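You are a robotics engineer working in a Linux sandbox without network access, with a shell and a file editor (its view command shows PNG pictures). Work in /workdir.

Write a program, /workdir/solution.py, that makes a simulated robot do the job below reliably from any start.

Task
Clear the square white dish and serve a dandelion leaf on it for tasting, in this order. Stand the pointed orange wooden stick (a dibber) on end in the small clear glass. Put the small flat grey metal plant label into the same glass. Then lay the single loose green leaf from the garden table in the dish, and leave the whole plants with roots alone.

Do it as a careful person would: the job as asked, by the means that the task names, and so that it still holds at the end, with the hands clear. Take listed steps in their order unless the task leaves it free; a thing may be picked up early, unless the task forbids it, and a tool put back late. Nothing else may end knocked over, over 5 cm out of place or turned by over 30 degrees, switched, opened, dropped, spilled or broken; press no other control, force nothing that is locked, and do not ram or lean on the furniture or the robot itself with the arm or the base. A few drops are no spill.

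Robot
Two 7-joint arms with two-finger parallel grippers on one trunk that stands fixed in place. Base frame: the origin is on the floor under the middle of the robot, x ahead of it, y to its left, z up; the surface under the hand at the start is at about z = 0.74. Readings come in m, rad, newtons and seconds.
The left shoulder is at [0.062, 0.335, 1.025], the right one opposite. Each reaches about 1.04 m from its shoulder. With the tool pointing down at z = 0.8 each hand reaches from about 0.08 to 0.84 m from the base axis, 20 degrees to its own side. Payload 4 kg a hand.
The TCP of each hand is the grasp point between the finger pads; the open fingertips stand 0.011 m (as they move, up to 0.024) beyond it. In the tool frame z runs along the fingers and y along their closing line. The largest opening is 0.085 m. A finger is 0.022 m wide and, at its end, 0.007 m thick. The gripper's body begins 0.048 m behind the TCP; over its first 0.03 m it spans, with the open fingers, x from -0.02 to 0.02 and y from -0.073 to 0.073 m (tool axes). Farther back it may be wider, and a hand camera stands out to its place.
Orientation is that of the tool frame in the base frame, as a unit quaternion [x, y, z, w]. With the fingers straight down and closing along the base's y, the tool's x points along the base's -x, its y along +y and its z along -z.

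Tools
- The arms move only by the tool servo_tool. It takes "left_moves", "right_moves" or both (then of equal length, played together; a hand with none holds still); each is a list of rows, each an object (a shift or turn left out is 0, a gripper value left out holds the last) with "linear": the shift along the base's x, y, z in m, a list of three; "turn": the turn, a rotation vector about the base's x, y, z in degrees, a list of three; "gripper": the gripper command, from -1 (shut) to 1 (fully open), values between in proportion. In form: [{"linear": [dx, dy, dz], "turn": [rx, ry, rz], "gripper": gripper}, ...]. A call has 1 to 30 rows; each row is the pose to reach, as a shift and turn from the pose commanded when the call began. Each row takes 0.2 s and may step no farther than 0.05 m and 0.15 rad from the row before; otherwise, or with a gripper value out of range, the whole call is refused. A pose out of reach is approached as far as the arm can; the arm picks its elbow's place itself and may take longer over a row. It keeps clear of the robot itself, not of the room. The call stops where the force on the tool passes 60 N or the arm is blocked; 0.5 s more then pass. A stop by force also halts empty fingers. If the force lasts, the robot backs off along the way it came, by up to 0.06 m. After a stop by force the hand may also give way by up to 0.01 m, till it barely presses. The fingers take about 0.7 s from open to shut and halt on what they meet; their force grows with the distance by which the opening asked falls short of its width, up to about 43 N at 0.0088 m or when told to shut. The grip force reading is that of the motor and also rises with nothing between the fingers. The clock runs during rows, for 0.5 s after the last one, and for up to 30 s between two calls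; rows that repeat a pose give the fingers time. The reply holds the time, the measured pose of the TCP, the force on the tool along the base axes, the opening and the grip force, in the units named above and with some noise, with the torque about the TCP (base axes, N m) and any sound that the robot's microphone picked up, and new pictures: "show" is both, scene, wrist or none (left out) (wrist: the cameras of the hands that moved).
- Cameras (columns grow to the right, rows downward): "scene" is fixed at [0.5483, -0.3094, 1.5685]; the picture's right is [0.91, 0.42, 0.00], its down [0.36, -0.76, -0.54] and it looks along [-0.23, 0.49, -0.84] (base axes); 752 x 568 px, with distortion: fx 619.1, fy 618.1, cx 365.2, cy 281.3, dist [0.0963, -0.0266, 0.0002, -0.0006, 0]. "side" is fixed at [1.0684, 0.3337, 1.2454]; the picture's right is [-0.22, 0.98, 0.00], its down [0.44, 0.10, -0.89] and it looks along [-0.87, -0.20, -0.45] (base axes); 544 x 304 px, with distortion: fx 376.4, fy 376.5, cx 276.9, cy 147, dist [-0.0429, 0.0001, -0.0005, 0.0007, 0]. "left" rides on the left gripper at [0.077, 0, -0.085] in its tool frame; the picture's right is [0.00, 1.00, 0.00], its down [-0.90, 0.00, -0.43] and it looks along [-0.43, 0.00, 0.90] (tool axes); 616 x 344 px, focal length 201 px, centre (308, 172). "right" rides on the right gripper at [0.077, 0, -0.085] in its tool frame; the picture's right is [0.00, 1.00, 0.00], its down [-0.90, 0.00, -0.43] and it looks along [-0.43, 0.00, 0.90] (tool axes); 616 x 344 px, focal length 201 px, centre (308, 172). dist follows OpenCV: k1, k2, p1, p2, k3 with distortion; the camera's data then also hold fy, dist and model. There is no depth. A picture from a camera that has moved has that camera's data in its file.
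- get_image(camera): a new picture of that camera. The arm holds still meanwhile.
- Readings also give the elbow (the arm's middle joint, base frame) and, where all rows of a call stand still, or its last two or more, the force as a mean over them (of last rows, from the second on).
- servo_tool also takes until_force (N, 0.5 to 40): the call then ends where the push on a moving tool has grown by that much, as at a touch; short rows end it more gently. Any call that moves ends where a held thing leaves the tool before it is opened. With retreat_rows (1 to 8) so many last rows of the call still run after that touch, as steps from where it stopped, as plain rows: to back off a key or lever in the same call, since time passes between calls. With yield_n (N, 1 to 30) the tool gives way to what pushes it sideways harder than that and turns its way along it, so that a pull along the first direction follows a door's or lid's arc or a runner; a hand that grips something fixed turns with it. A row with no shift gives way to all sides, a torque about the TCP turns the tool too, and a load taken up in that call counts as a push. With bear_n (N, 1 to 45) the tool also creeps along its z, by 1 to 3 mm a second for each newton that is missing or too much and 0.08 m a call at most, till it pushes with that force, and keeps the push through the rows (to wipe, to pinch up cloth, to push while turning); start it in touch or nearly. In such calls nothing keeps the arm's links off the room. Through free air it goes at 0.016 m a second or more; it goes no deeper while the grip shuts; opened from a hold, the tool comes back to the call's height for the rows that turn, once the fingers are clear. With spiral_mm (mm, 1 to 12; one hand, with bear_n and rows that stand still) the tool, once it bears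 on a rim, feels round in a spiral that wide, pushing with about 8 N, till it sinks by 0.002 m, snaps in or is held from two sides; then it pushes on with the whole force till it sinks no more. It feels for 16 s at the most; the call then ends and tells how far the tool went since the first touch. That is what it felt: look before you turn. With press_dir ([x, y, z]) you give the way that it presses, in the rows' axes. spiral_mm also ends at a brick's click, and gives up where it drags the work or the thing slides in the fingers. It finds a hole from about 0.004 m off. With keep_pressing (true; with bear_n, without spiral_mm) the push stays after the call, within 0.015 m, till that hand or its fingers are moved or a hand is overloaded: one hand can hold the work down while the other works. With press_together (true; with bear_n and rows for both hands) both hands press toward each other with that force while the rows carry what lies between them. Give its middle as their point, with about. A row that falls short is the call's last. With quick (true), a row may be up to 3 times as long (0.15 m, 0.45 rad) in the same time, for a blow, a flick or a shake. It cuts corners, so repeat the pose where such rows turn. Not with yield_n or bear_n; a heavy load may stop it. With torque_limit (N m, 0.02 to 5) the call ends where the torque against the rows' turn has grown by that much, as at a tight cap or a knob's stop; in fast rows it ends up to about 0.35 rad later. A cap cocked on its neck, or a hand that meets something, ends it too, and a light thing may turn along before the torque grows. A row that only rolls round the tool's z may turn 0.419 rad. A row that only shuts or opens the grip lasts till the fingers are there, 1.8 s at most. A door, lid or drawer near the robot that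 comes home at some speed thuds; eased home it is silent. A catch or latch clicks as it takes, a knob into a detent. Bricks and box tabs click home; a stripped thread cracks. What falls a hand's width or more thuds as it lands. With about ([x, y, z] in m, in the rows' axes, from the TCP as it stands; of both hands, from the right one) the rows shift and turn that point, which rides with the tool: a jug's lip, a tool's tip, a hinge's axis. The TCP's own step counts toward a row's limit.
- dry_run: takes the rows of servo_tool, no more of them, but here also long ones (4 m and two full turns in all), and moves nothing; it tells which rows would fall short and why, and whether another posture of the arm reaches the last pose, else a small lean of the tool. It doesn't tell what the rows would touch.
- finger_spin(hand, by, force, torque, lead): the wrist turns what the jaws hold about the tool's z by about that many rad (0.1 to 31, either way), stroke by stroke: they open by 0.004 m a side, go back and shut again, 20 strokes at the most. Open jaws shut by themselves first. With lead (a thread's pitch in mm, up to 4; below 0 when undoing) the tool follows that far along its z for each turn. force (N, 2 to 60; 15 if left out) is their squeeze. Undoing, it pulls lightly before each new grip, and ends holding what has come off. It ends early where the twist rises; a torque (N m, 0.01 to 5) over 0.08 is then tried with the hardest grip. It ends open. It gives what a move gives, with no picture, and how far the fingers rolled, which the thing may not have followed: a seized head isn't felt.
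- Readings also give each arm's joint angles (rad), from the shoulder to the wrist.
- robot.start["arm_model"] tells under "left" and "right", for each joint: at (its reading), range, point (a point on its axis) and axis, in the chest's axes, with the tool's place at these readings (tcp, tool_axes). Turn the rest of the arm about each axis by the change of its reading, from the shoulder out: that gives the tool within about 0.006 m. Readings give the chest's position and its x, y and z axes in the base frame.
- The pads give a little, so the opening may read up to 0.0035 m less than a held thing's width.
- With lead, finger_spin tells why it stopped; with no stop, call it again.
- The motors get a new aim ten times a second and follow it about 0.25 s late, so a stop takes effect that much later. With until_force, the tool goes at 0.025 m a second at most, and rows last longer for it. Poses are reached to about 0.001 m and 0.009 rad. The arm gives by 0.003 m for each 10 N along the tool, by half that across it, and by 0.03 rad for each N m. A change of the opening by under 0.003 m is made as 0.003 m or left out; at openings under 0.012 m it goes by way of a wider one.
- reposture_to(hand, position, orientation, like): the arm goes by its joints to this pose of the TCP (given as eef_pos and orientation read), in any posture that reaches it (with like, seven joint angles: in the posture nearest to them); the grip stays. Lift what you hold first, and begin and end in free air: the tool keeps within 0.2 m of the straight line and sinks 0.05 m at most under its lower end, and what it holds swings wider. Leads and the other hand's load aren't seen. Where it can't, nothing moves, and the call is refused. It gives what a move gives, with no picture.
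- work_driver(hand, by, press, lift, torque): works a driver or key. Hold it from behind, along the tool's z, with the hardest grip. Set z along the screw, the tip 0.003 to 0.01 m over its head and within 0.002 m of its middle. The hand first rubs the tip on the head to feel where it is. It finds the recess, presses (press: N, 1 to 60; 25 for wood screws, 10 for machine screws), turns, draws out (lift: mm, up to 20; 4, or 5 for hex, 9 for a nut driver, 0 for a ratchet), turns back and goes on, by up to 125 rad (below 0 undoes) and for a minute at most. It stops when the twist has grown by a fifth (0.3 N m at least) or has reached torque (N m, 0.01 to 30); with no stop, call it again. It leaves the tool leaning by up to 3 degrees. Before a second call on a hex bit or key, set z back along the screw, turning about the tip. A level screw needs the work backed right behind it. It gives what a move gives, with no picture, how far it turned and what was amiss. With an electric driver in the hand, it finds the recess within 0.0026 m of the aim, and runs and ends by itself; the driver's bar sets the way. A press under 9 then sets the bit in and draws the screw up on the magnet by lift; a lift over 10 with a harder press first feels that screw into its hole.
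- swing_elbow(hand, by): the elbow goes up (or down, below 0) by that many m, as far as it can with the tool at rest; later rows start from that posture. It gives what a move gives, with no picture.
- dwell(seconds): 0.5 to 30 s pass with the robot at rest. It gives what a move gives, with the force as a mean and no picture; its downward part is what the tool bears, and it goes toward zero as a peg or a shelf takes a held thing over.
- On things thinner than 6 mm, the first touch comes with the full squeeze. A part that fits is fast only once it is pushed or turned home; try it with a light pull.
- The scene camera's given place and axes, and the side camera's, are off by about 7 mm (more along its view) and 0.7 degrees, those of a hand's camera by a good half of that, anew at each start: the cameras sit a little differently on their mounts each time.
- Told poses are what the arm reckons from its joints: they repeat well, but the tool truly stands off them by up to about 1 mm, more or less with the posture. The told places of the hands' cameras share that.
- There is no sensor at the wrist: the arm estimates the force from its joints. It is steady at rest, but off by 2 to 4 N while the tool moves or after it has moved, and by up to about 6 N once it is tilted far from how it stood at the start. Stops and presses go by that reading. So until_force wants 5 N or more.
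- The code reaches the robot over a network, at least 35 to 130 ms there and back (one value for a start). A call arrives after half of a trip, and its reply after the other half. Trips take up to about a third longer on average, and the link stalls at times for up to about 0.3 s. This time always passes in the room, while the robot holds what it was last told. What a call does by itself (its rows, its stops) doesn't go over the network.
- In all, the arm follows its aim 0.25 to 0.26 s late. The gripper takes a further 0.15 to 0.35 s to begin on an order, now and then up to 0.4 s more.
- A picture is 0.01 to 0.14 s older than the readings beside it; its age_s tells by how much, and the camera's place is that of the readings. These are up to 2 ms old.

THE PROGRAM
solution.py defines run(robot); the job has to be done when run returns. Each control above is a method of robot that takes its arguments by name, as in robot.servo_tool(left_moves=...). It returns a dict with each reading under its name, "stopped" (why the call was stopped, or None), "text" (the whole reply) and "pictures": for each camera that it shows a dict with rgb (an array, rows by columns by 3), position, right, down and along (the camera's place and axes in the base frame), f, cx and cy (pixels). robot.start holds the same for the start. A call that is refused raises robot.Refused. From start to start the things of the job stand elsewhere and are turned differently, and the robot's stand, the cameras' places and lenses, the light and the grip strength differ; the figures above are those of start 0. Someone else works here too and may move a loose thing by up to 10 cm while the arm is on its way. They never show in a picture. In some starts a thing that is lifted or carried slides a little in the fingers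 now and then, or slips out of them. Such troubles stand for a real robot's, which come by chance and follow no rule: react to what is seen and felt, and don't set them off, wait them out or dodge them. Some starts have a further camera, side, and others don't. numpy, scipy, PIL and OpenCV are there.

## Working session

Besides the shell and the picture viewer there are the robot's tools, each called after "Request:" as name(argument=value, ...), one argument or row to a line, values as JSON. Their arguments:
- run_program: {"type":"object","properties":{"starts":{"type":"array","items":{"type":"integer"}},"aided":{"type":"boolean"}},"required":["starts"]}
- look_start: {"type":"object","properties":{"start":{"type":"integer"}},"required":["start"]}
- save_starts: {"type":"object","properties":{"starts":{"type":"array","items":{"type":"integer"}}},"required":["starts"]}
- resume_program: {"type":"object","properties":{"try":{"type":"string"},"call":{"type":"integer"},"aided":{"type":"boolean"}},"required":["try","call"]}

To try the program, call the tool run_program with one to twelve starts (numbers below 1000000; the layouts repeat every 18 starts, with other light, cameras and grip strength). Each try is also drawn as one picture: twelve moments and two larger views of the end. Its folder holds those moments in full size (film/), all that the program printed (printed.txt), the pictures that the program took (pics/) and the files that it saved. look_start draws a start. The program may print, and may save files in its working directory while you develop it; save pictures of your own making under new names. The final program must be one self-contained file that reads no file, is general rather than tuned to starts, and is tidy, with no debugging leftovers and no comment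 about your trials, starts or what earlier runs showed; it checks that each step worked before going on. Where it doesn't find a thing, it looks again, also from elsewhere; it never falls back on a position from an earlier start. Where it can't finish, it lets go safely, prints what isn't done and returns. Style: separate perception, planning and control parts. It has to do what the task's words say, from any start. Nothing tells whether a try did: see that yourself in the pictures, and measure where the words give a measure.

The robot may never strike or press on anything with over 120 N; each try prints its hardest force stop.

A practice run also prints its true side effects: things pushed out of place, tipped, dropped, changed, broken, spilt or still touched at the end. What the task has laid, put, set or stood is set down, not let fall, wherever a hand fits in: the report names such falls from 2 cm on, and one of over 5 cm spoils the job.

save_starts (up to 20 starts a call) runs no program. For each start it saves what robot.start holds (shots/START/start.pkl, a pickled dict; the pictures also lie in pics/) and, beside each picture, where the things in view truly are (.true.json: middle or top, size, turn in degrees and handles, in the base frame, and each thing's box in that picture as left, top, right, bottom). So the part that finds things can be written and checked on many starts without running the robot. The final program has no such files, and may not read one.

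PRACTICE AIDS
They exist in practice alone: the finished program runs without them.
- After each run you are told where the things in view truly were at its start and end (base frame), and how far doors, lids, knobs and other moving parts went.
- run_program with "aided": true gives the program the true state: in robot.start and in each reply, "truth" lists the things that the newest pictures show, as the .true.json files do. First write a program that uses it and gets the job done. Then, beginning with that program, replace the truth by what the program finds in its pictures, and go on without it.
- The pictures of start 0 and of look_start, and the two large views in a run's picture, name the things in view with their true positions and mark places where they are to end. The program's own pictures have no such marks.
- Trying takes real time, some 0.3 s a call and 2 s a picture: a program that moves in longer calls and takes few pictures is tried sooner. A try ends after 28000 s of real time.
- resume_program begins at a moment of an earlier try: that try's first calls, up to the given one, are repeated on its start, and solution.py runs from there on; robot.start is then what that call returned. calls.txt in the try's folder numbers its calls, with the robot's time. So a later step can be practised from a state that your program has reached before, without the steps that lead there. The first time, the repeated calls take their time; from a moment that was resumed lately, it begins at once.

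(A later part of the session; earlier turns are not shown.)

```bash
cd /workdir; cat src/b2_detect.py
```

```text
# ---- Colours ----

def tints(rgb):
    red, green, blue = np.moveaxis(np.log(rgb + 4), -1, 0)
    return red - green, green - blue, grey(rgb)


def colour_class(redness, yellowness, brightness):
    def mask(rgb):
        bounds = (redness, yellowness, brightness)
        return np.all([(v > low) & (v < high) for v, (low, high) in zip(tints(rgb), bounds)], 0)
    return mask


is_orange = colour_class((0.26, 0.60), (0.36, 1.1), (60, 255))
is_white = colour_class((-0.06, 0.09), (-0.12, 0.07), (165, 999))
is_wood = colour_class((0.095, 0.26), (0.02, 0.24), (45, 240))
is_leaf = colour_class((-0.70, -0.08), (0.28, 2.0), (55, 255))
is_twine = colour_class((-0.30, -0.02), (0.02, 0.30), (15, 110))
is_bowl = colour_class((0.18, 0.50), (0.28, 1.1), (50, 220))
is_pole = colour_class((0.33, 0.80), (0.10, 0.38), (25, 120))


def orangeness(rgb):
    return np.clip((rgb[..., 0] - rgb[..., 2] - 25) / 85, 0, 1) * (tints(rgb)[0] > 0.12)


def whiteness(rgb):
    return np.clip((rgb.min(-1) - 100) / 110, 0, 1)


def label_likeness(rgb):
    redness, yellowness, brightness = tints(cv2.GaussianBlur(rgb, (0, 0), 0.7))
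    too_dark, too_bright = np.log(105 / (brightness + 4)), np.log((brightness + 4) / 135)
    misses = [np.abs(redness - 0.03) / 0.045, yellowness / 0.04, too_dark / 0.3, too_bright / 0.12]
    return np.exp(-0.5 * (np.maximum(misses, 0) ** 2).sum(0))


def darkness(rgb):
    return -np.log(grey(rgb) + 20)


# ---- Searching and fitting ----

def match_shape(grid, image, outside, reach, yaws=(0.0,), border=0.012):
    """For each cell, how well the image shows a shape there (inside less border), and at what yaw.

    outside(along, across) is the distance from the shape's outline, negative within.
    """
    offsets = Grid((0, 0), reach + border, grid.cell).at(0.0)
    scores = []
    for yaw in yaws:
        distance = outside(offsets @ direction(yaw), offsets @ direction(yaw + 90))
        inner, outer = distance < 0, (distance > grid.cell) & (distance < border)
        kernel = (inner / inner.sum() - outer / outer.sum()).astype(np.float32)
        scores.append(cv2.filter2D(image, -1, kernel, borderType=cv2.BORDER_CONSTANT))
    return np.max(scores, 0), np.asarray(yaws)[np.argmax(scores, 0)]


def bar(length, width):
    return lambda along, across: np.maximum(np.abs(along) - length / 2, np.abs(across) - width / 2)


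def peak(score):
    return np.unravel_index(np.argmax(score), score.shape)


def fit_outline(views, feature, outline, starts, scale, gaps=(0.003, 0.0012)):
    """The parameters whose outline has the most feature just inside and the least just outside.

    outline(parameters, view) gives points and their outward normals.  Returns the parameters and the
    mean contrast.
    """
    images = [feature(view.rgb).astype(np.float32) for view in views]

    def contrast(parameters, gap):
        total, count, size = 0.0, 0, 0
        for view, image in zip(views, images):
            points, normals = outline(parameters, view)
            values, seen = view.sample(image, np.stack([points - gap * normals, points + gap * normals]))
            steps = (values[0] - values[1])[seen.all(0)]
            total, count, size = total + steps.sum(), count + len(steps), len(points)
        return total / max(count, 0.3 * size)

    best = max((np.array(start, float) for start in starts), key=lambda p: contrast(p, gaps[0]))
    for gap in gaps:
        simplex = best + np.vstack([np.zeros(len(best)), np.diag(scale)]) * gap / gaps[0]
        best = optimize.minimize(lambda p: -contrast(p, gap) - contrast(p, 0.5 * gap), best, method="Nelder-Mead",
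                                 options={"initial_simplex": simplex, "maxfev": 70 * len(best),
                                          "xatol": 1e-4, "fatol": 1e-4}).x
    return best, contrast(best, gaps[-1])


def steepest(views, point, count):
    """The views that see the point from nearest and most nearly straight above."""
    def rank(view):
        ray = view.position - point
        seen = view.sample(view.open, Grid(point[:2], 0.04, 0.02).at(point[2]))[1].mean()
        return seen ** 2 * unit(ray)[2] ** 4 / np.linalg.norm(ray)
    return sorted(views, key=rank, reverse=True)[:count]


# ---- The table ----

def find_table(views):
    """The round table top, from the part of its edge that faces the robot."""
    normals = np.array([direction(yaw) for yaw in range(130, 231, 2)])
    starts = itertools.product(np.arange(0.8, 1.11, 0.03), np.arange(-0.2, 0.21, 0.05))
    best, _ = fit_outline(views, is_wood, lambda p, _: (at_height(p, TABLE) + TABLE_RADIUS * normals, normals),
                          starts, [0.02, 0.02], gaps=(0.04, 0.01))
    return Column(at_height(best, TABLE), TABLE_RADIUS, 0.0)


# ---- The dish ----

def dish_outline(parameters, _):
    x, y, yaw = parameters
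    straight = DISH_HALF - DISH_CORNER
    points, normals = [], []
    for side in range(4):
        normal, along = direction(yaw + 90 * side), direction(yaw + 90 * side + 90)
        points.append(DISH_HALF * normal + np.outer(np.linspace(-straight, straight, 15), along))
        normals.append(np.tile(normal, (15, 1)))
    return np.vstack(points) + [x, y, TABLE + DISH_RIM], np.vstack(normals)


def find_dish(views, grid=WORK_AREA):
    image = grid.mean(views, is_white, [TABLE + DISH_RIM])[0]
    shape = Dish(np.zeros(3), 0.0)
    score, yaws = match_shape(grid, image, lambda a, b: shape.outside(np.dstack([a, b, 0 * a])), 0.085,
                              np.arange(0, 90, 7.5), border=0.02)
    score -= 2 * np.maximum(grid.blur(image, 0.07) - 0.45, 0)   # a white thing far larger than the dish
    cell = peak(score)
    if score[cell] < 0.45:
        return None
    near = steepest(views, at_height(grid.xy[cell], TABLE), 2)
    (x, y, yaw), contrast = fit_outline(near, whiteness, dish_outline, [[*grid.xy[cell], yaws[cell]]],
                                        [0.004, 0.004, 4], gaps=(0.005, 0.002))
    return Dish(np.array([x, y, TABLE]), yaw) if contrast > 0.38 else None


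# ---- The glass ----

def ring_scores(views, grid):
    """How much each cell looks like the middle of the glass's rim, a thin dark circle."""
    def shifted(image, offset):
        matrix = np.float32([[1, 0, -offset[1] / grid.cell], [0, 1, -offset[0] / grid.cell]])
        return cv2.warpAffine(image, matrix, image.shape[::-1])

    total, count = 0.0, 0.0
    for view in views:
        points = grid.at(TABLE + GLASS_RIM)
        image, seen = view.sample(darkness(view.rgb), points)
        image = grid.blur(image, 0.0007)
        steepness = unit(points - view.position)[..., 2] ** 6 if len(views) > 1 else 1
        weight = (ndimage.binary_erosion(seen, iterations=3) * steepness).astype(np.float32)
        for yaw in np.arange(0, 180, 11.25):
            radial = direction(yaw)
            ridge = image - np.maximum(shifted(image, 0.003 * radial), shifted(image, -0.003 * radial))
            ridge = np.maximum(shifted(ridge, 0.0006 * radial), shifted(ridge, -0.0006 * radial))
            ridge = np.clip(ridge / 0.08, 0, 1) * weight
            for offset in (GLASS_RADIUS * radial, -GLASS_RADIUS * radial):
                total, count = total + shifted(ridge, offset), count + shifted(weight, offset)
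    return total / (count + 6.0)


def glass_candidates(views, grid, others, count):
    """The likeliest places of the glass, each with its score, away from the other upright things."""
    score = ring_scores(views, grid)
    for column in others:
        score[column.covers(grid.xy, 0.015)] = 0
    found = []
    for _ in range(count):
        cell = peak(score)
        found.append((at_height(grid.xy[cell], TABLE), float(score[cell])))
        score[np.linalg.norm(grid.xy - grid.xy[cell], axis=-1) < 0.04] = 0
    return found


# ---- Things to keep clear of ----

def find_column(views, grid, free, mask, radius, wall, height, levels, threshold):
    """A round thing in the free cells whose outer `wall` is in the mask at the given levels."""
    image, seen = grid.mean(views, mask, [TABLE + z for z in levels])
    image = image[tuple(ndimage.distance_transform_edt(seen < 0.5, return_distances=False, return_indices=True))]
    score = free * match_shape(grid, image, lambda a, b: np.abs(np.hypot(a, b) - radius + wall / 2) - wall / 2,
                               radius, border=0.02)[0]
    cell = peak(score)
    return Column(at_height(grid.xy[cell], TABLE), radius, height) if score[cell] > threshold else None


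def find_pole(views, grid, free):
    """The parasol's pole stands where its red-brown strip begins, seen from each camera outward."""
    votes, points = 0.0, grid.at(TABLE)
    for view in views:
        mask = is_pole(view.rgb) * view.open
        away = unit((points - view.position) * [1, 1, 0])
        shaft = np.minimum(view.sample(mask, points)[0], view.sample(mask, points + 0.03 * away)[0])
        before, seen = view.sample(mask, points - 0.035 * away)
        votes = votes + free * grid.blur(shaft * (1 - before) * seen, 0.008)
    return Column(points[peak(votes)], 0.024, 1.5) if votes.max() > 0.15 else None


def find_obstacles(views, top, dish):
    grid = Grid((0.60, 0.12), (0.42, 0.62), 0.003)
    free = top.covers(grid.xy) & (dish is None or dish.outside(grid.at(0.0)) > 0.02)
    spool = find_column(views, grid, free, is_twine, 0.036, 0.036, 0.079, (0.04, 0.06, 0.077), 0.2)
    bowl = find_column(views, grid, free, is_bowl, 0.140, 0.140, 0.112, (0.11,), 0.3)
    ashtray = find_column(views, grid, free, whiteness, 0.040, 0.006, 0.027, (0.026,), 0.2)
    return [column for column in (spool, bowl, ashtray, find_pole(views, grid, free)) if column]


def behind(view, points, column):
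    """Which of the points on the table the view shows through or behind the column."""
    rays = (view.position - points) / (view.position - points)[..., 2:]
    heights = np.linspace(0, min(column.height, 0.12), 5)
    return np.min([column.distance(points + height * rays) for height in heights], 0) < 0.002


# ---- The dibber ----

def dibber_outline(rod, view):
    stations = np.r_[0.002, 0.005, np.arange(0.01, 0.122, 0.004)] - DIBBER_LENGTH / 2
    middles = rod.at(stations)
    across = unit(np.cross(rod.axis, middles - view.position))
    radii = dibber_radius(stations)[:, None]
    points, normals = [middles + radii * across, middles - radii * across], [across, -across]
    for sign, radius in ((-1, 0.008), (1, 0.0035)):
        ball = rod.at(sign * (DIBBER_LENGTH / 2 - radius))
        side = unit(np.cross(rod.axis, ball - view.position))
        out = sign * unit(np.cross(ball - view.position, side))
        fan = np.radians(np.linspace(-35, 35, 6))[:, None]
        normals.append(np.cos(fan) * out + np.sin(fan) * side)
        points.append(ball + radius * normals[-1])
    return np.vstack(points), np.vstack(normals)


def fit_dibber(views, place, starts, scale):
    """Fit the dibber, which place(*parameters) puts somewhere; returns it and the contrast."""
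    best, contrast = fit_outline(views, orangeness, lambda p, view: dibber_outline(place(*p), view), starts,
                                 scale, gaps=(0.004, 0.002, 0.0015))
    return place(*best), contrast


def resting(x, y, yaw, dish, length, thickness, balance=0.0):
    """A long thing as it lies at that place: on the table, in the dish or across its rim."""
    stations, slopes = np.linspace(-0.48, 0.48, 65) * length, np.linspace(-0.6, 0.6, 241)
    ground = dish.surface(np.array([x, y, 0.0]) + np.outer(stations, direction(yaw))) + thickness(stations)
    heights = (ground - np.outer(slopes, stations)).max(1)
    lowest = np.argmin(heights + balance * slopes + 1e-4 * np.abs(slopes))
    return Rod(np.array([x, y, heights[lowest]]), unit(direction(yaw) + slopes[lowest] * UP))


def resting_dibber(x, y, yaw, dish):
    return resting(x, y, yaw, dish, DIBBER_LENGTH, dibber_radius, DIBBER_BALANCE)


def find_lying_dibber(views, grid, dish):
    place = functools.partial(resting_dibber, dish=dish)
    z = TABLE + 0.015
    image = grid.mean(views, is_orange, [z])[0]
    score, yaws = match_shape(grid, image, bar(DIBBER_LENGTH - 0.01, 0.014), 0.066, np.arange(0, 180, 7.5))
    score -= 3 * np.maximum(grid.blur(image, 0.03) - 0.22, 0)   # an orange thing far larger than the dibber
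    cell = peak(score)
    if score[cell] < 0.3:
        return None
    near = steepest(views, at_height(grid.xy[cell], z), 2)
    starts = [[*(grid.xy[cell] + shift * direction(yaws[cell])[:2]), yaws[cell] + flip]
              for flip in (0, 180) for shift in (-0.012, 0.0, 0.012)]   # across the rim it may tip either way
    rod, contrast = max((fit_dibber(near, place, [start], [0.004, 0.004, 4]) for start in starts),
                        key=lambda fit: fit[1])
    return rod if contrast > 0.3 else None


def leaning_starts(foot_radius, rim_radius, rise):
    """Feet and slopes of the ways in which a long thing can lean in the glass."""
    feet = [np.zeros(2)] + [foot_radius * direction(yaw)[:2] for yaw in range(0, 360, 45)]
    return [[*foot, *((rim_radius * direction(yaw)[:2] - foot) / rise)] for foot in feet for yaw in range(0, 360, 15)]


def find_standing_dibber(views, glass):
    def place(x, y, lean_x, lean_y):
        axis = unit([lean_x, lean_y, 1.0])
        return Rod(glass.centre + [x, y, GLASS_FLOOR + 0.008] + (DIBBER_LENGTH / 2 - 0.008) * axis, axis)

    rod, contrast = fit_dibber(views, place, leaning_starts(0.011, 0.019, 0.041), [0.004, 0.004, 0.08, 0.08])
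    return rod if contrast > 0.25 and flat_distance(rod.at(-0.055), glass.centre) < GLASS_RADIUS else None


# ---- The label ----

def label_outline(rod, across):
    sides = rod.at(np.linspace(-0.025, 0.025, 14))
    width = np.outer(np.linspace(-0.002, 0.002, 4), across)
    points = [sides + across * LABEL_WIDTH / 2, sides - across * LABEL_WIDTH / 2,
              rod.at(LABEL_LENGTH / 2) + width, rod.at(-LABEL_LENGTH / 2) + width]
    normals = np.repeat([across, -across, rod.axis, -rod.axis], [14, 14, 4, 4], 0)
    return np.vstack(points), normals


def resting_label(x, y, yaw, dish):
    return resting(x, y, yaw, dish, LABEL_LENGTH, lambda stations: 0.001)


def find_lying_label(view, grid, top, dish, others):
    z = TABLE + 0.005
    free = top.covers(grid.xy, -0.005) & ~np.any([behind(view, grid.at(TABLE), column) for column in others], 0)
    image = grid.mean([view], label_likeness, [z])[0] * free
    score, yaws = match_shape(grid, image, bar(LABEL_LENGTH - 0.004, LABEL_WIDTH - 0.002), 0.03,
                              np.arange(0, 180, 7.5), border=0.007)
    cell = peak(score)
    if score[cell] < 0.15:
        return None
    best, contrast = fit_outline([view], label_likeness,
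                                 lambda p, _: label_outline(resting_label(*p, dish), direction(p[2] + 90)),
                                 [[*grid.xy[cell], yaws[cell]]], [0.003, 0.003, 5], gaps=(0.003, 0.002))
    return resting_label(*best, dish) if contrast > 0.42 and flat_distance(best, grid.xy[cell]) < 0.012 else None


def news(view, earlier, point):
    """The view with all painted out that an earlier one from about the same place shows too, near the point."""
    corners = point + 0.05 * np.array([direction(yaw) for yaw in (0, 90, 180, 270)])
    warp = cv2.getPerspectiveTransform(*(v.project(corners).astype(np.float32) for v in (earlier, view)))
    old = cv2.warpPerspective(earlier.rgb, warp, view.open.shape[::-1])
    change = np.abs(cv2.GaussianBlur(np.log((view.rgb + 20) / (old + 20)), (0, 0), 1.0)).max(-1)
    painted = copy.copy(view)
    painted.rgb = np.where(change[..., None] > 0.09, view.rgb, WOOD.astype(np.float32))
    return painted


def label_in_glass(views, earlier, glass):
    """How clearly the views agree on a label that leans in the glass and is not in the earlier views."""
    def outline(p, view):
        axis = unit([p[2], p[3], 1.0])
        rod = Rod(glass.centre + [p[0], p[1], GLASS_FLOOR] + LABEL_LENGTH / 2 * axis, axis)
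        return label_outline(rod, 0.8 * unit(np.cross(axis, rod.centre - view.position)))

    views = [news(*pair, glass.centre + 0.02 * UP) for pair in zip(views, earlier)]
    return fit_outline(views, label_likeness, outline, leaning_starts(0.014, 0.023, 0.049),
                       [0.003, 0.003, 0.06, 0.06], gaps=(0.003,))[1]


# ---- The leaf ----

def leaf_shape(points, z):
    """The leaf that the points show, straightened out along its stem; None if the shape is no leaf."""
    axis, across = np.linalg.svd(points - points.mean(0), full_matrices=False)[2]
    along = (points - points.mean(0)) @ axis
    along = -along if along.max() > -along.min() else along   # the blade is broadest toward its tip
    if not 0.07 < np.ptp(along) < 0.15 or np.ptp(points @ across) > 0.06:
        return None
    station = max(along.max() - LEAF_LENGTH / 2 - LEAF_GRIP, along.min() + 0.004)
    grip = points[np.abs(along - station) <= np.abs(along - station).min() + 0.004].mean(0)
    ahead = points[(along > station) & (along < station + 0.06)].mean(0)
    axis = unit(at_height(ahead - grip, 0.0))
    return Rod(at_height(grip, z) + LEAF_GRIP * axis, axis)


def find_leaf(views, grid):
    """The green shape that is as large as one leaf and lies by itself; a whole plant is far larger."""
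    z = TABLE + 0.002
    image, seen = grid.mean(views, is_leaf, [z])
    green = cv2.morphologyEx((image > 0.4).astype(np.uint8), cv2.MORPH_OPEN, np.ones((2, 2), np.uint8)) > 0
    groups, count = ndimage.label(ndimage.distance_transform_edt(~green) * grid.cell < 0.012)
    unknown = seen < 0.5
    unknown[[0, -1], :] = unknown[:, [0, -1]] = True
    shapes = [grid.xy[green & (groups == index)] for index in range(1, count + 1) if not unknown[groups == index].any()]
    leaves = (leaf_shape(points, z) for points in sorted(shapes, key=len, reverse=True)
              if 0.0005 < len(points) * grid.cell ** 2 < 0.0032)
    return next(filter(None, leaves), None)


def leaf_in_fingers(view):
    window = Grid((0.026, 0.0), (0.010, 0.014), 0.001).at(FINGER_TIP)
    return view.sample(is_leaf(view.rgb).astype(np.float32), view.pose.to_base(window))[0].mean() > 0.08


def leaf_in_dish(view, dish):
    grid = Grid(dish.centre[:2], 0.11, 0.0015)
    green = grid.at(0.0)[grid.mean([view], is_leaf, [dish.centre[2] + 0.010])[0] > 0.4]
    return len(green) * grid.cell ** 2 > 0.0007 and (dish.outside(green) < 0).mean() > 0.93
```

```bash
cd /workdir; cat src/c_plan.py src/d_control.py
```

```text
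# ======================================================================================
# Planning
# ======================================================================================

HUB = np.array([0.42, 0.15, 0.0])   # the middle of the area that the hand works in
LEFT_SHOULDER, WRIST_LENGTH = np.array([0.062, 0.335, 1.025]), 0.31
DIBBER_OPENING, LABEL_OPENING, LEAF_OPENING = 0.026, 0.020, 0.030
LABEL_SPAN = 0.065      # the opening that takes in the label's length
LABEL_RELEASE = 0.015   # the opening that lets go of it inside the glass


@functools.lru_cache(maxsize=None)
def hand_points(width, fingers_only=False):
    """Points on the hand's surface in the tool frame, densest on the fingers."""
    points = []
    for box in gripper_boxes(width) + WRIST_BOXES:
        finger = box[2][1] > 0
        if finger or not fingers_only:
            pitch = 0.005 if finger else 0.015
            axes = [np.linspace(low, high, math.ceil((high - low) / pitch) + 1) for low, high in box]
            lattice = np.stack(np.meshgrid(*axes, indexing="ij"), -1)
            skin = np.ones(lattice.shape[:3], bool)
            skin[1:-1, 1:-1, 1:-1] = False
            points.append(lattice[skin])
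    return np.vstack(points)


def rod_points(rod, length):
    return rod.at(np.linspace(-0.5, 0.5, 21) * length)


@dataclass
class World:
    """What is known of the table top."""
    obstacles: list
    top: Column = None
    dish: Dish = None
    glass: Column = None
    standing: Rod = None   # the dibber, once it is in the glass

    def room(self, points):
        """The least distance of the points from the things that stand on the table."""
        gaps = [column.distance(points).min() for column in self.obstacles]
        if self.glass:
            gaps.append(self.glass.distance(points, hollow=True).min())
        if self.standing:
            along = np.clip((points - self.standing.centre) @ self.standing.axis, -0.058, 0.058)
            gaps.append((np.linalg.norm(points - self.standing.at(along), axis=-1) - dibber_radius(along)).min())
        return min(gaps, default=1.0)

    def headroom(self, points):
        """The least height of the points above dish and table."""
        return (points[..., 2] - (self.dish.surface(points) if self.dish else TABLE)).min()

    def hand_room(self, poses, width):
        return min(self.room(pose.to_base(hand_points(width))) for pose in poses)


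@dataclass
class Grasp:
    hover: Pose   # from here the hand goes straight in
    pose: Pose
    thing: Rod


def awkwardness(pose):
    """A cost for headings near the ends of the wrist's range, and for an elbow that is all but folded."""
    extension = np.linalg.norm(pose.backed(WRIST_LENGTH).pos - LEFT_SHOULDER)
    return max(abs(pose.heading() - 180) - 120, 0) / 60 + max(0.275 - extension, 0) / 0.03


def ranked(options):
    """The plans of (merit, plan) pairs, best first."""
    return [plan for _, plan in sorted(options, key=lambda option: -option[0])]


def routes(world, start, heading, goal, body):
    """Clear paths for the body (points in the tool frame): up, across and down, the simplest and lowest first.

    A tool that leans toward something tall is set upright before it turns.
    """
    def clear(path, margin):
        swept = np.vstack([pose.to_base(body) for pose in interpolate(path, heading, 0.02, 10)])
        return world.room(swept) > margin and swept[:, 2].min() > TABLE + 0.035

    for upright, detour, lift in itertools.product((0, 1), (0, 1), (0.0, 0.02, 0.04, 0.06, 0.09, 0.12, 0.16)):
        z = max(start.pos[2], goal.pos[2]) + lift
        raised = Pose(at_height(start.pos, z), start.rot)
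        ready = Pose(raised.pos, tool(heading)) if upright else raised
        across = [Pose(at_height(HUB, z), tool(180))] * detour + [Pose(at_height(goal.pos, z), goal.rot)]
        if clear([ready] + across, 0.018):
            if not upright:
                yield [raised] + across + [goal]
            elif clear([raised, ready], min(world.room(raised.to_base(body)) - 0.002, 0.018)):
                yield [raised, ready] + across + [goal]


def viewpoints(world, point, heading, distance, slant, body):
    """Poses from which the camera sees the point, from about `heading` and `slant` off the vertical."""
    for further, swing in itertools.product((0, 0.04, 0.09), (0, -30, 30, -60, 60, -100, 100, 180)):
        for tilt in (slant - 15, slant + 3):
            lens = point - (distance + further) * direction(heading + swing, slant - 90)
            pose = placing(tool(heading + swing, tilt), LENS, lens)
            if awkwardness(pose) < 0.6 and world.room(pose.to_base(body)) > 0.025:
                yield pose


def dibber_grasps(world, dibber, offsets=(0.016, 0.022, 0.028, 0.034, 0.039), tilts=(-32, -22, -12)):
    """Grasps of the shaft, with the camera on the handle's side, as deep as the ground allows."""
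    options = []
    fingers = np.vstack([hand_points(DIBBER_OPENING, True), hand_points(0.015, True)])
    for offset, tilt, roll in itertools.product(offsets, tilts, range(-24, 25, 8)):
        rot = turn(dibber.axis, roll) @ tool(yaw_of(dibber.axis), tilt + elevation_of(dibber.axis))
        pose = placing(rot, [0, 0, FINGER_TIP - 0.008], dibber.at(offset))
        lacking = max(0.0005 - world.headroom(pose.to_base(fingers)), 0.0)
        pose = pose.shifted(lacking * UP)
        bite = dibber.at(offset)[2] - pose.to_base(low_edge(tilt))[2]
        room = world.hand_room([pose, pose.backed(0.03), pose.shifted(0.04 * UP)], DIBBER_OPENING)
        if bite > 0.0033 and room > 0.002:
            cost = (0.3 * abs(offset - np.mean(offsets)) + 4e-4 * abs(tilt - tilts[0]) + 1e-4 * abs(roll) + lacking
                    + 0.008 * awkwardness(pose.backed(0.05)))
            options.append((min(room, 0.012) - cost, Grasp(pose.backed(0.05), pose, dibber)))
    return ranked(options)


def dibber_holds(world, dibber):
    """Grasps anywhere along the dibber, good enough to move it to a better place."""
    return dibber_grasps(world, dibber, np.arange(-0.052, 0.053, 0.013), (0, -20, 20, 35))


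def dibber_perches(world, grasp):
    """Ways to lay the grasped dibber across the dish's rim, where its shaft is free."""
    options = []
    for side, swing, out in itertools.product(range(4), (0, -20, 20), (0.035, 0.050)):
        yaw = world.dish.yaw + 90 * side + swing
        perch = resting_dibber(*(world.dish.centre + out * direction(yaw))[:2], yaw, world.dish)
        pose = carried(grasp.pose, grasp.thing, perch)
        lacking = max(0.001 - world.headroom(pose.to_base(hand_points(DIBBER_OPENING, True))), 0.002)
        poses = [pose.shifted(0.05 * UP), pose.shifted(lacking * UP)]
        if lacking < 0.01 and world.hand_room(poses, DIBBER_OPENING) > 0.005 and dibber_grasps(world, perch):
            options.append((-lacking - 1e-4 * abs(pose.heading() - grasp.pose.heading()), poses))
    return ranked(options)


def dibber_stand(world, held, heading):
    """Poses that stand the held dibber on its handle in the glass, at the side that it is to lean to.

    They are: over the glass's middle, inside it, on its floor, and backed off after letting go.
    """
    rot = turn_onto(tool(heading, 50) @ held.axis, direction(heading, 81)) @ tool(heading, 50)
    middle = placing(rot, held.at(0.008 - DIBBER_LENGTH / 2), world.glass.centre + (GLASS_FLOOR + 0.008) * UP)
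    stand = middle.shifted(0.007 * direction(heading))
    return [middle.shifted(0.075 * UP), middle.shifted(0.022 * UP), stand, stand.backed(0.05)]


def dibber_stands(world, held, present):
    """The ways to do that, preferring room for the hand, a lean away from the dish and little turning."""
    options = []
    for heading in range(15, 360, 15):
        poses = dibber_stand(world, held, heading)
        stand = poses[2]
        beside = World(world.obstacles).hand_room(poses[2:], 0.03)
        headroom = world.headroom(stand.to_base(hand_points(0.03)))
        if world.hand_room(poses[2:], 0.03) > 0.001 and beside > 0.008 and headroom > 0.015:
            away = min(flat_distance(stand.to_base(held.at(DIBBER_LENGTH / 2)), world.dish.centre), 0.26)
            cost = 1e-4 * abs(heading - present) + 0.02 * awkwardness(stand)
            options.append((min(beside, 0.03) + 0.4 * away - cost, poses))
    return ranked(options)


def label_pinches(world, label):
    """Grasps from straight above that take the flat label by its two ends."""
    options = []
    for swing, aside in itertools.product((90, -90), (0.0, -0.005, 0.005)):
        pose = placing(tool(yaw_of(label.axis) + swing), [aside, 0, finger_tip(LABEL_SPAN)], label.centre - 0.001 * UP)
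        room = world.hand_room([pose, pose.shifted(0.03 * UP)], LABEL_SPAN)
        if room > 0.003 and world.headroom(pose.to_base(hand_points(LABEL_SPAN + 0.002, True))) > -0.0005:
            cost = 0.5 * abs(aside) + 0.01 * awkwardness(pose) + 1e-5 * abs(pose.heading() - 180)
            options.append((min(room, 0.012) - cost, Grasp(pose.shifted(0.05 * UP), pose, label)))
    return ranked(options)


def label_holds(world, label):
    """Grasps of a leaning label's edges wherever the fingers get below them, good enough to move it."""
    options = []
    fingers = np.vstack([hand_points(width, True) + [slack, 0, 0]
                         for width in (LABEL_OPENING, LABEL_WIDTH) for slack in (-0.002, 0.002)])
    for swing, tilt, offset in itertools.product((0, 180), (0, -15, 15, -30), np.arange(-0.03, 0.031, 0.005)):
        pose = placing(tool(yaw_of(label.axis) + swing, tilt), [0, 0, FINGER_TIP - 0.006], label.at(offset))
        pose = pose.shifted(max(0.0003 - world.headroom(pose.to_base(fingers)), 0.0) * UP)
        x, _, z = pose.to_tool(rod_points(label, LABEL_LENGTH)).T
        bite = np.minimum(FINGER_TIP - z, 0.011 - np.abs(x)).max()
        room = world.hand_room([pose, pose.shifted(0.04 * UP)], LABEL_OPENING)
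        if bite > 0.003 and room > 0.003:
            merit = min(room, 0.01) + 3 * min(bite, 0.006) - 1e-4 * abs(tilt) - 0.01 * awkwardness(pose)
            options.append((merit, Grasp(pose.shifted(0.04 * UP), pose, label)))
    return ranked(options)


def label_drags(world, label):
    """Ways to draw the label, under the shut fingers' low edge, to where it can be pinched."""
    options = []
    label = label if label.axis[2] > 0 else label.reversed()
    points = rod_points(label, LABEL_LENGTH)
    offsets = (0.0, -0.012, 0.012) if label.axis[2] < 0.05 else (-0.02,)
    for yaw, distance in itertools.product(range(0, 360, 30), (0.016, 0.032)):
        shift = distance * direction(yaw)
        goal = resting_label(*(label.centre + shift)[:2], yaw_of(label.axis), world.dish)
        level = abs(goal.axis[2]) < 0.02 and abs(goal.centre[2] - points[0, 2]) < 0.003
        way = np.vstack([points + shift / 2, points + shift])
        if not (level and world.headroom(way) > -0.001 and world.room(way) > 0.005 and label_pinches(world, goal)):
            continue
        space = min(world.room(points + shift), np.abs(world.dish.outside(points + shift)).min(), 0.04)
        for offset, swing, tilt in itertools.product(offsets, range(0, 360, 45), (-15, 15, -32, 32)):
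            press = placing(tool(yaw_of(label.axis) + swing, tilt), low_edge(tilt), label.at(offset))
            poses = [press.shifted(0.04 * UP), press, press.shifted(shift)]
            if world.headroom(press.to_base(hand_points(0.0, True))) > 0 and world.hand_room(poses, 0.0) > 0.003:
                cost = (0.3 * distance + 0.5 * abs(offset) + 1e-4 * abs(swing % 180 - 90) + 2e-4 * abs(tilt)
                        + 0.01 * awkwardness(press))
                options.append((space - cost, poses))
    return ranked(options)


def label_perches(world, grasp, width):
    """Ways to lay the grasped label across the dish's rim, where one end overhangs and can be gripped deeply."""
    options = []
    for side, aside in itertools.product(range(4), (-0.025, -0.012, 0.0, 0.012, 0.025)):
        yaw = world.dish.yaw + 90 * side
        middle = world.dish.centre + 0.0465 * direction(yaw) + aside * direction(yaw + 90)
        regrasp = label_grasp(resting_label(*middle[:2], yaw, world.dish), -30, 0)
        for label in (grasp.thing, grasp.thing.reversed()):
            lay = carried(grasp.pose, label, Rod(middle + (DISH_RIM + 0.004) * UP, direction(yaw)))
            lay = lay.shifted(max(0.002 - world.headroom(lay.to_base(hand_points(width, True))), 0.0) * UP)
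            poses = [lay.shifted(0.025 * UP), lay]
            room = min(world.hand_room([regrasp], LABEL_OPENING), world.hand_room(poses, width))
            if room > 0.004:
                cost = (0.1 * flat_distance(middle, label.centre) + 1e-4 * abs(lay.heading() - grasp.pose.heading())
                        + 0.02 * (awkwardness(regrasp) + awkwardness(lay)))
                options.append((min(room, 0.015) - cost, poses))
    return ranked(options)


def label_grasp(label, tilt, roll, reach=0.023):
    rot = turn(label.axis, roll) @ tool(yaw_of(label.axis), tilt)
    return placing(rot, low_edge(tilt), label.at(reach) - 0.007 * UP)


def label_grasps(world, label):
    """Deep grasps of the label's raised end."""
    options = []
    label = label if label.axis[2] > 0 else label.reversed()
    for tilt, roll, reach in itertools.product((-30, -22, -14, -38), (0, -10, 10), (0.023, 0.025, 0.027)):
        pose = label_grasp(label, tilt, roll, reach)
        room = world.hand_room([pose, pose.backed(0.025)], LABEL_OPENING)
        headroom = world.headroom(pose.to_base(hand_points(LABEL_OPENING, True)))
        if room > 0.002 and headroom > -0.001:
            cost = (2e-4 * abs(tilt + 30) + 3e-4 * abs(roll) + 0.5 * (reach - 0.023)
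                    + 0.008 * awkwardness(pose.backed(0.04)))
            options.append((min(room, 0.01) + 2 * min(headroom, 0.001) - cost,
                            Grasp(pose.backed(0.04), pose, label)))
    return ranked(options)


def label_drops(world, held, present):
    """Ways to put the held label's free end as low into the glass as the fingers and the dibber allow.

    Each is a pose over the glass and a pose in which to let go.
    """
    options = []
    floor = world.glass.centre + GLASS_FLOOR * UP
    lean = yaw_of(world.standing.at(-0.01) - floor)
    edges = np.vstack([rod_points(held, LABEL_LENGTH) + [0, side, 0] for side in (-0.005, 0.005)])
    near = np.vstack([hand_points(LABEL_RELEASE, True), edges])
    for swing, rise, back, share in itertools.product(range(-90, 91, 15), (70, 77, 84), (0.010, 0.014), (0.5, 1)):
        heading = lean + swing
        rot = turn_onto(tool(heading, 25) @ held.axis, direction(heading, rise)) @ tool(heading, 25)
        foot = floor - back * direction(lean + share * swing)
        way = direction(heading + 180, 84)
        landing = world.room(placing(rot, held.at(-LABEL_LENGTH / 2), foot).to_base(edges))
        for height in np.arange(0.003, 0.032, 0.003):
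            pose = placing(rot, held.at(-LABEL_LENGTH / 2), foot + height * UP)
            tight = world.room(np.vstack([pose.shifted(lift * way).to_base(near) for lift in (0, 0.02, 0.04)]))
            if tight > 0.002:
                poses = [pose.shifted(0.06 * way), pose]
                wide = World(world.obstacles).hand_room(poses, LABEL_RELEASE)
                if wide > 0.008 and world.hand_room(poses, LABEL_RELEASE) > 0.002:
                    merit = (3 * min(tight, 0.005) + 2 * min(landing, 0.003) + 0.3 * min(wide, 0.02) - 0.6 * height
                             - 2e-5 * abs(pose.heading() - present) - 0.005 * awkwardness(pose))
                    options.append((merit, poses))
                if tight > 0.005:
                    break
    return ranked(options)


def leaf_grasps(world, leaf):
    """Pinches of the stem from above, with the camera over the blade."""
    options = []
    for offset, swing in itertools.product((0.0, 0.012, 0.025, 0.045), (0, -15, 15, -30, 30)):
        grip = leaf.at(offset - LEAF_GRIP)
        pose = placing(tool(yaw_of(-leaf.axis) + swing), [0, 0, FINGER_TIP], grip)
        pose = pose.backed(-world.headroom(pose.to_base(hand_points(LEAF_OPENING, True))))
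        room = world.hand_room([pose, pose.shifted(0.04 * UP)], LEAF_OPENING)
        uneven = pose.pos[2] - FINGER_TIP - world.dish.surface(grip)
        if room > 0.003 and uneven < 0.002:
            options.append((min(room, 0.012) - 0.25 * offset - 2e-4 * abs(swing),
                            Grasp(pose.shifted(0.085 * UP), pose, leaf)))
    return ranked(options)


def leaf_lays(world, present):
    """Poses that bring the leaf down along a diagonal of the dish, leaning back to lift the drooping blade."""
    options = []
    for corner, tilt, back in itertools.product(range(4), (-22, -12, 0), (0.043, 0.035)):
        yaw = world.dish.yaw + 45 + 90 * corner
        grip = world.dish.centre + (DISH_FLOOR + 0.011) * UP + back * direction(yaw)
        pose = placing(tool(yaw, tilt), [0, 0, FINGER_TIP], grip)
        room = world.hand_room([pose, pose.shifted(0.04 * UP)], 0.02)
        if room > 0.004:
            cost = 3e-4 * (tilt + 22) - 0.3 * back + 3e-5 * abs(pose.heading() - present) + 0.01 * awkwardness(pose)
            options.append((min(room, 0.02) - cost, [pose.shifted(0.07 * UP), pose]))
    return ranked(options)

# ======================================================================================
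# Control
# ======================================================================================

FIRM_HOLD = 9.5   # newtons


class Hand:
    """One arm: moves it along poses and keeps its newest readings."""

    def __init__(self, robot, side):
        self.robot, self.side = robot, side
        self.read(robot.start)

    def read(self, reply):
        self.reply = reply
        self.pose = Pose(np.array(reply[self.side + "_eef_pos"], float),
                         Rotation.from_quat(reply[self.side + "_orientation"]).as_matrix())
        self.width = reply[self.side + "_width"]
        self.squeeze = reply[self.side + "_grip_force"]
        self.joints = reply[self.side + "_joint angles"]
        self.heading = self.pose.heading(near=180 - math.degrees(self.joints[6]))

    def rows(self, poses):
        return [{"linear": (p.pos - self.pose.pos).tolist(),
                 "turn": Rotation.from_matrix(p.rot @ self.pose.rot.T).as_rotvec(degrees=True).tolist()}
                for p in poses]

    def servo(self, rows, **options):
        self.read(self.robot.servo_tool(**{self.side + "_moves": rows}, **options))
        return self.reply["stopped"]

    def reaches(self, path):
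        rows = self.rows(interpolate([self.pose] + path, self.heading, 0.5, 45))
        return "fall short" not in self.robot.dry_run(**{self.side + "_moves": rows})["text"]

    def move(self, path, step=0.04, turn_step=7.5, width=None, **options):
        """Follow the path; returns why the hand was stopped, or None."""
        poses = interpolate([self.pose] + path, self.heading, step, turn_step)
        poses.append(poses[-1])
        for first in range(0, len(poses), 22):
            stretch = poses[first:first + 22]
            rows = self.rows(stretch)
            if width is not None:
                rows[0]["gripper"] = 2 * width / FULL_OPENING - 1
            stopped = self.servo(rows, **options)
            if stopped or not self.pose.near(stretch[-1], 0.012, 6):
                return stopped or "the arm fell short"
        return None

    def grip(self, width, rows=4):
        return self.servo([{"gripper": min(2 * width / FULL_OPENING - 1, 1.0)}] * rows)

    def clamp(self, widths=(0.0,)):
        """Close to the first width that gives a firm hold; fingers that stall early are eased and shut again."""
        for width in widths:
            self.grip(width)
            if self.squeeze > FIRM_HOLD or self.width < width + 0.0003:
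                return
        self.grip(self.width + 0.004)
        self.grip(widths[-1])

    def press(self, depth):
        self.servo([{"linear": [0.0, 0.0, -depth]}] * 2)

    def picture(self):
        self.servo([{}], show="wrist")
        return self.reply["pictures"][self.side]

    def reposture(self, pose, joints):
        self.read(self.robot.reposture_to(hand=self.side, position=pose.pos.tolist(), like=joints,
                                          orientation=Rotation.from_matrix(pose.rot).as_quat().tolist()))

    def swing_aside(self, shoulder, goal):
        """Swing the arm about its shoulder, which leaves the wrist as it is."""
        sweep = yaw_of(goal - shoulder) - yaw_of(self.pose.pos - shoulder)
        start = self.pose
        poses = [Pose(start.pos + t * (goal - start.pos), turn(UP, t * sweep) @ start.rot)
                 for t in np.linspace(0, 1, 21)[1:]]
        self.servo(self.rows(poses))
```

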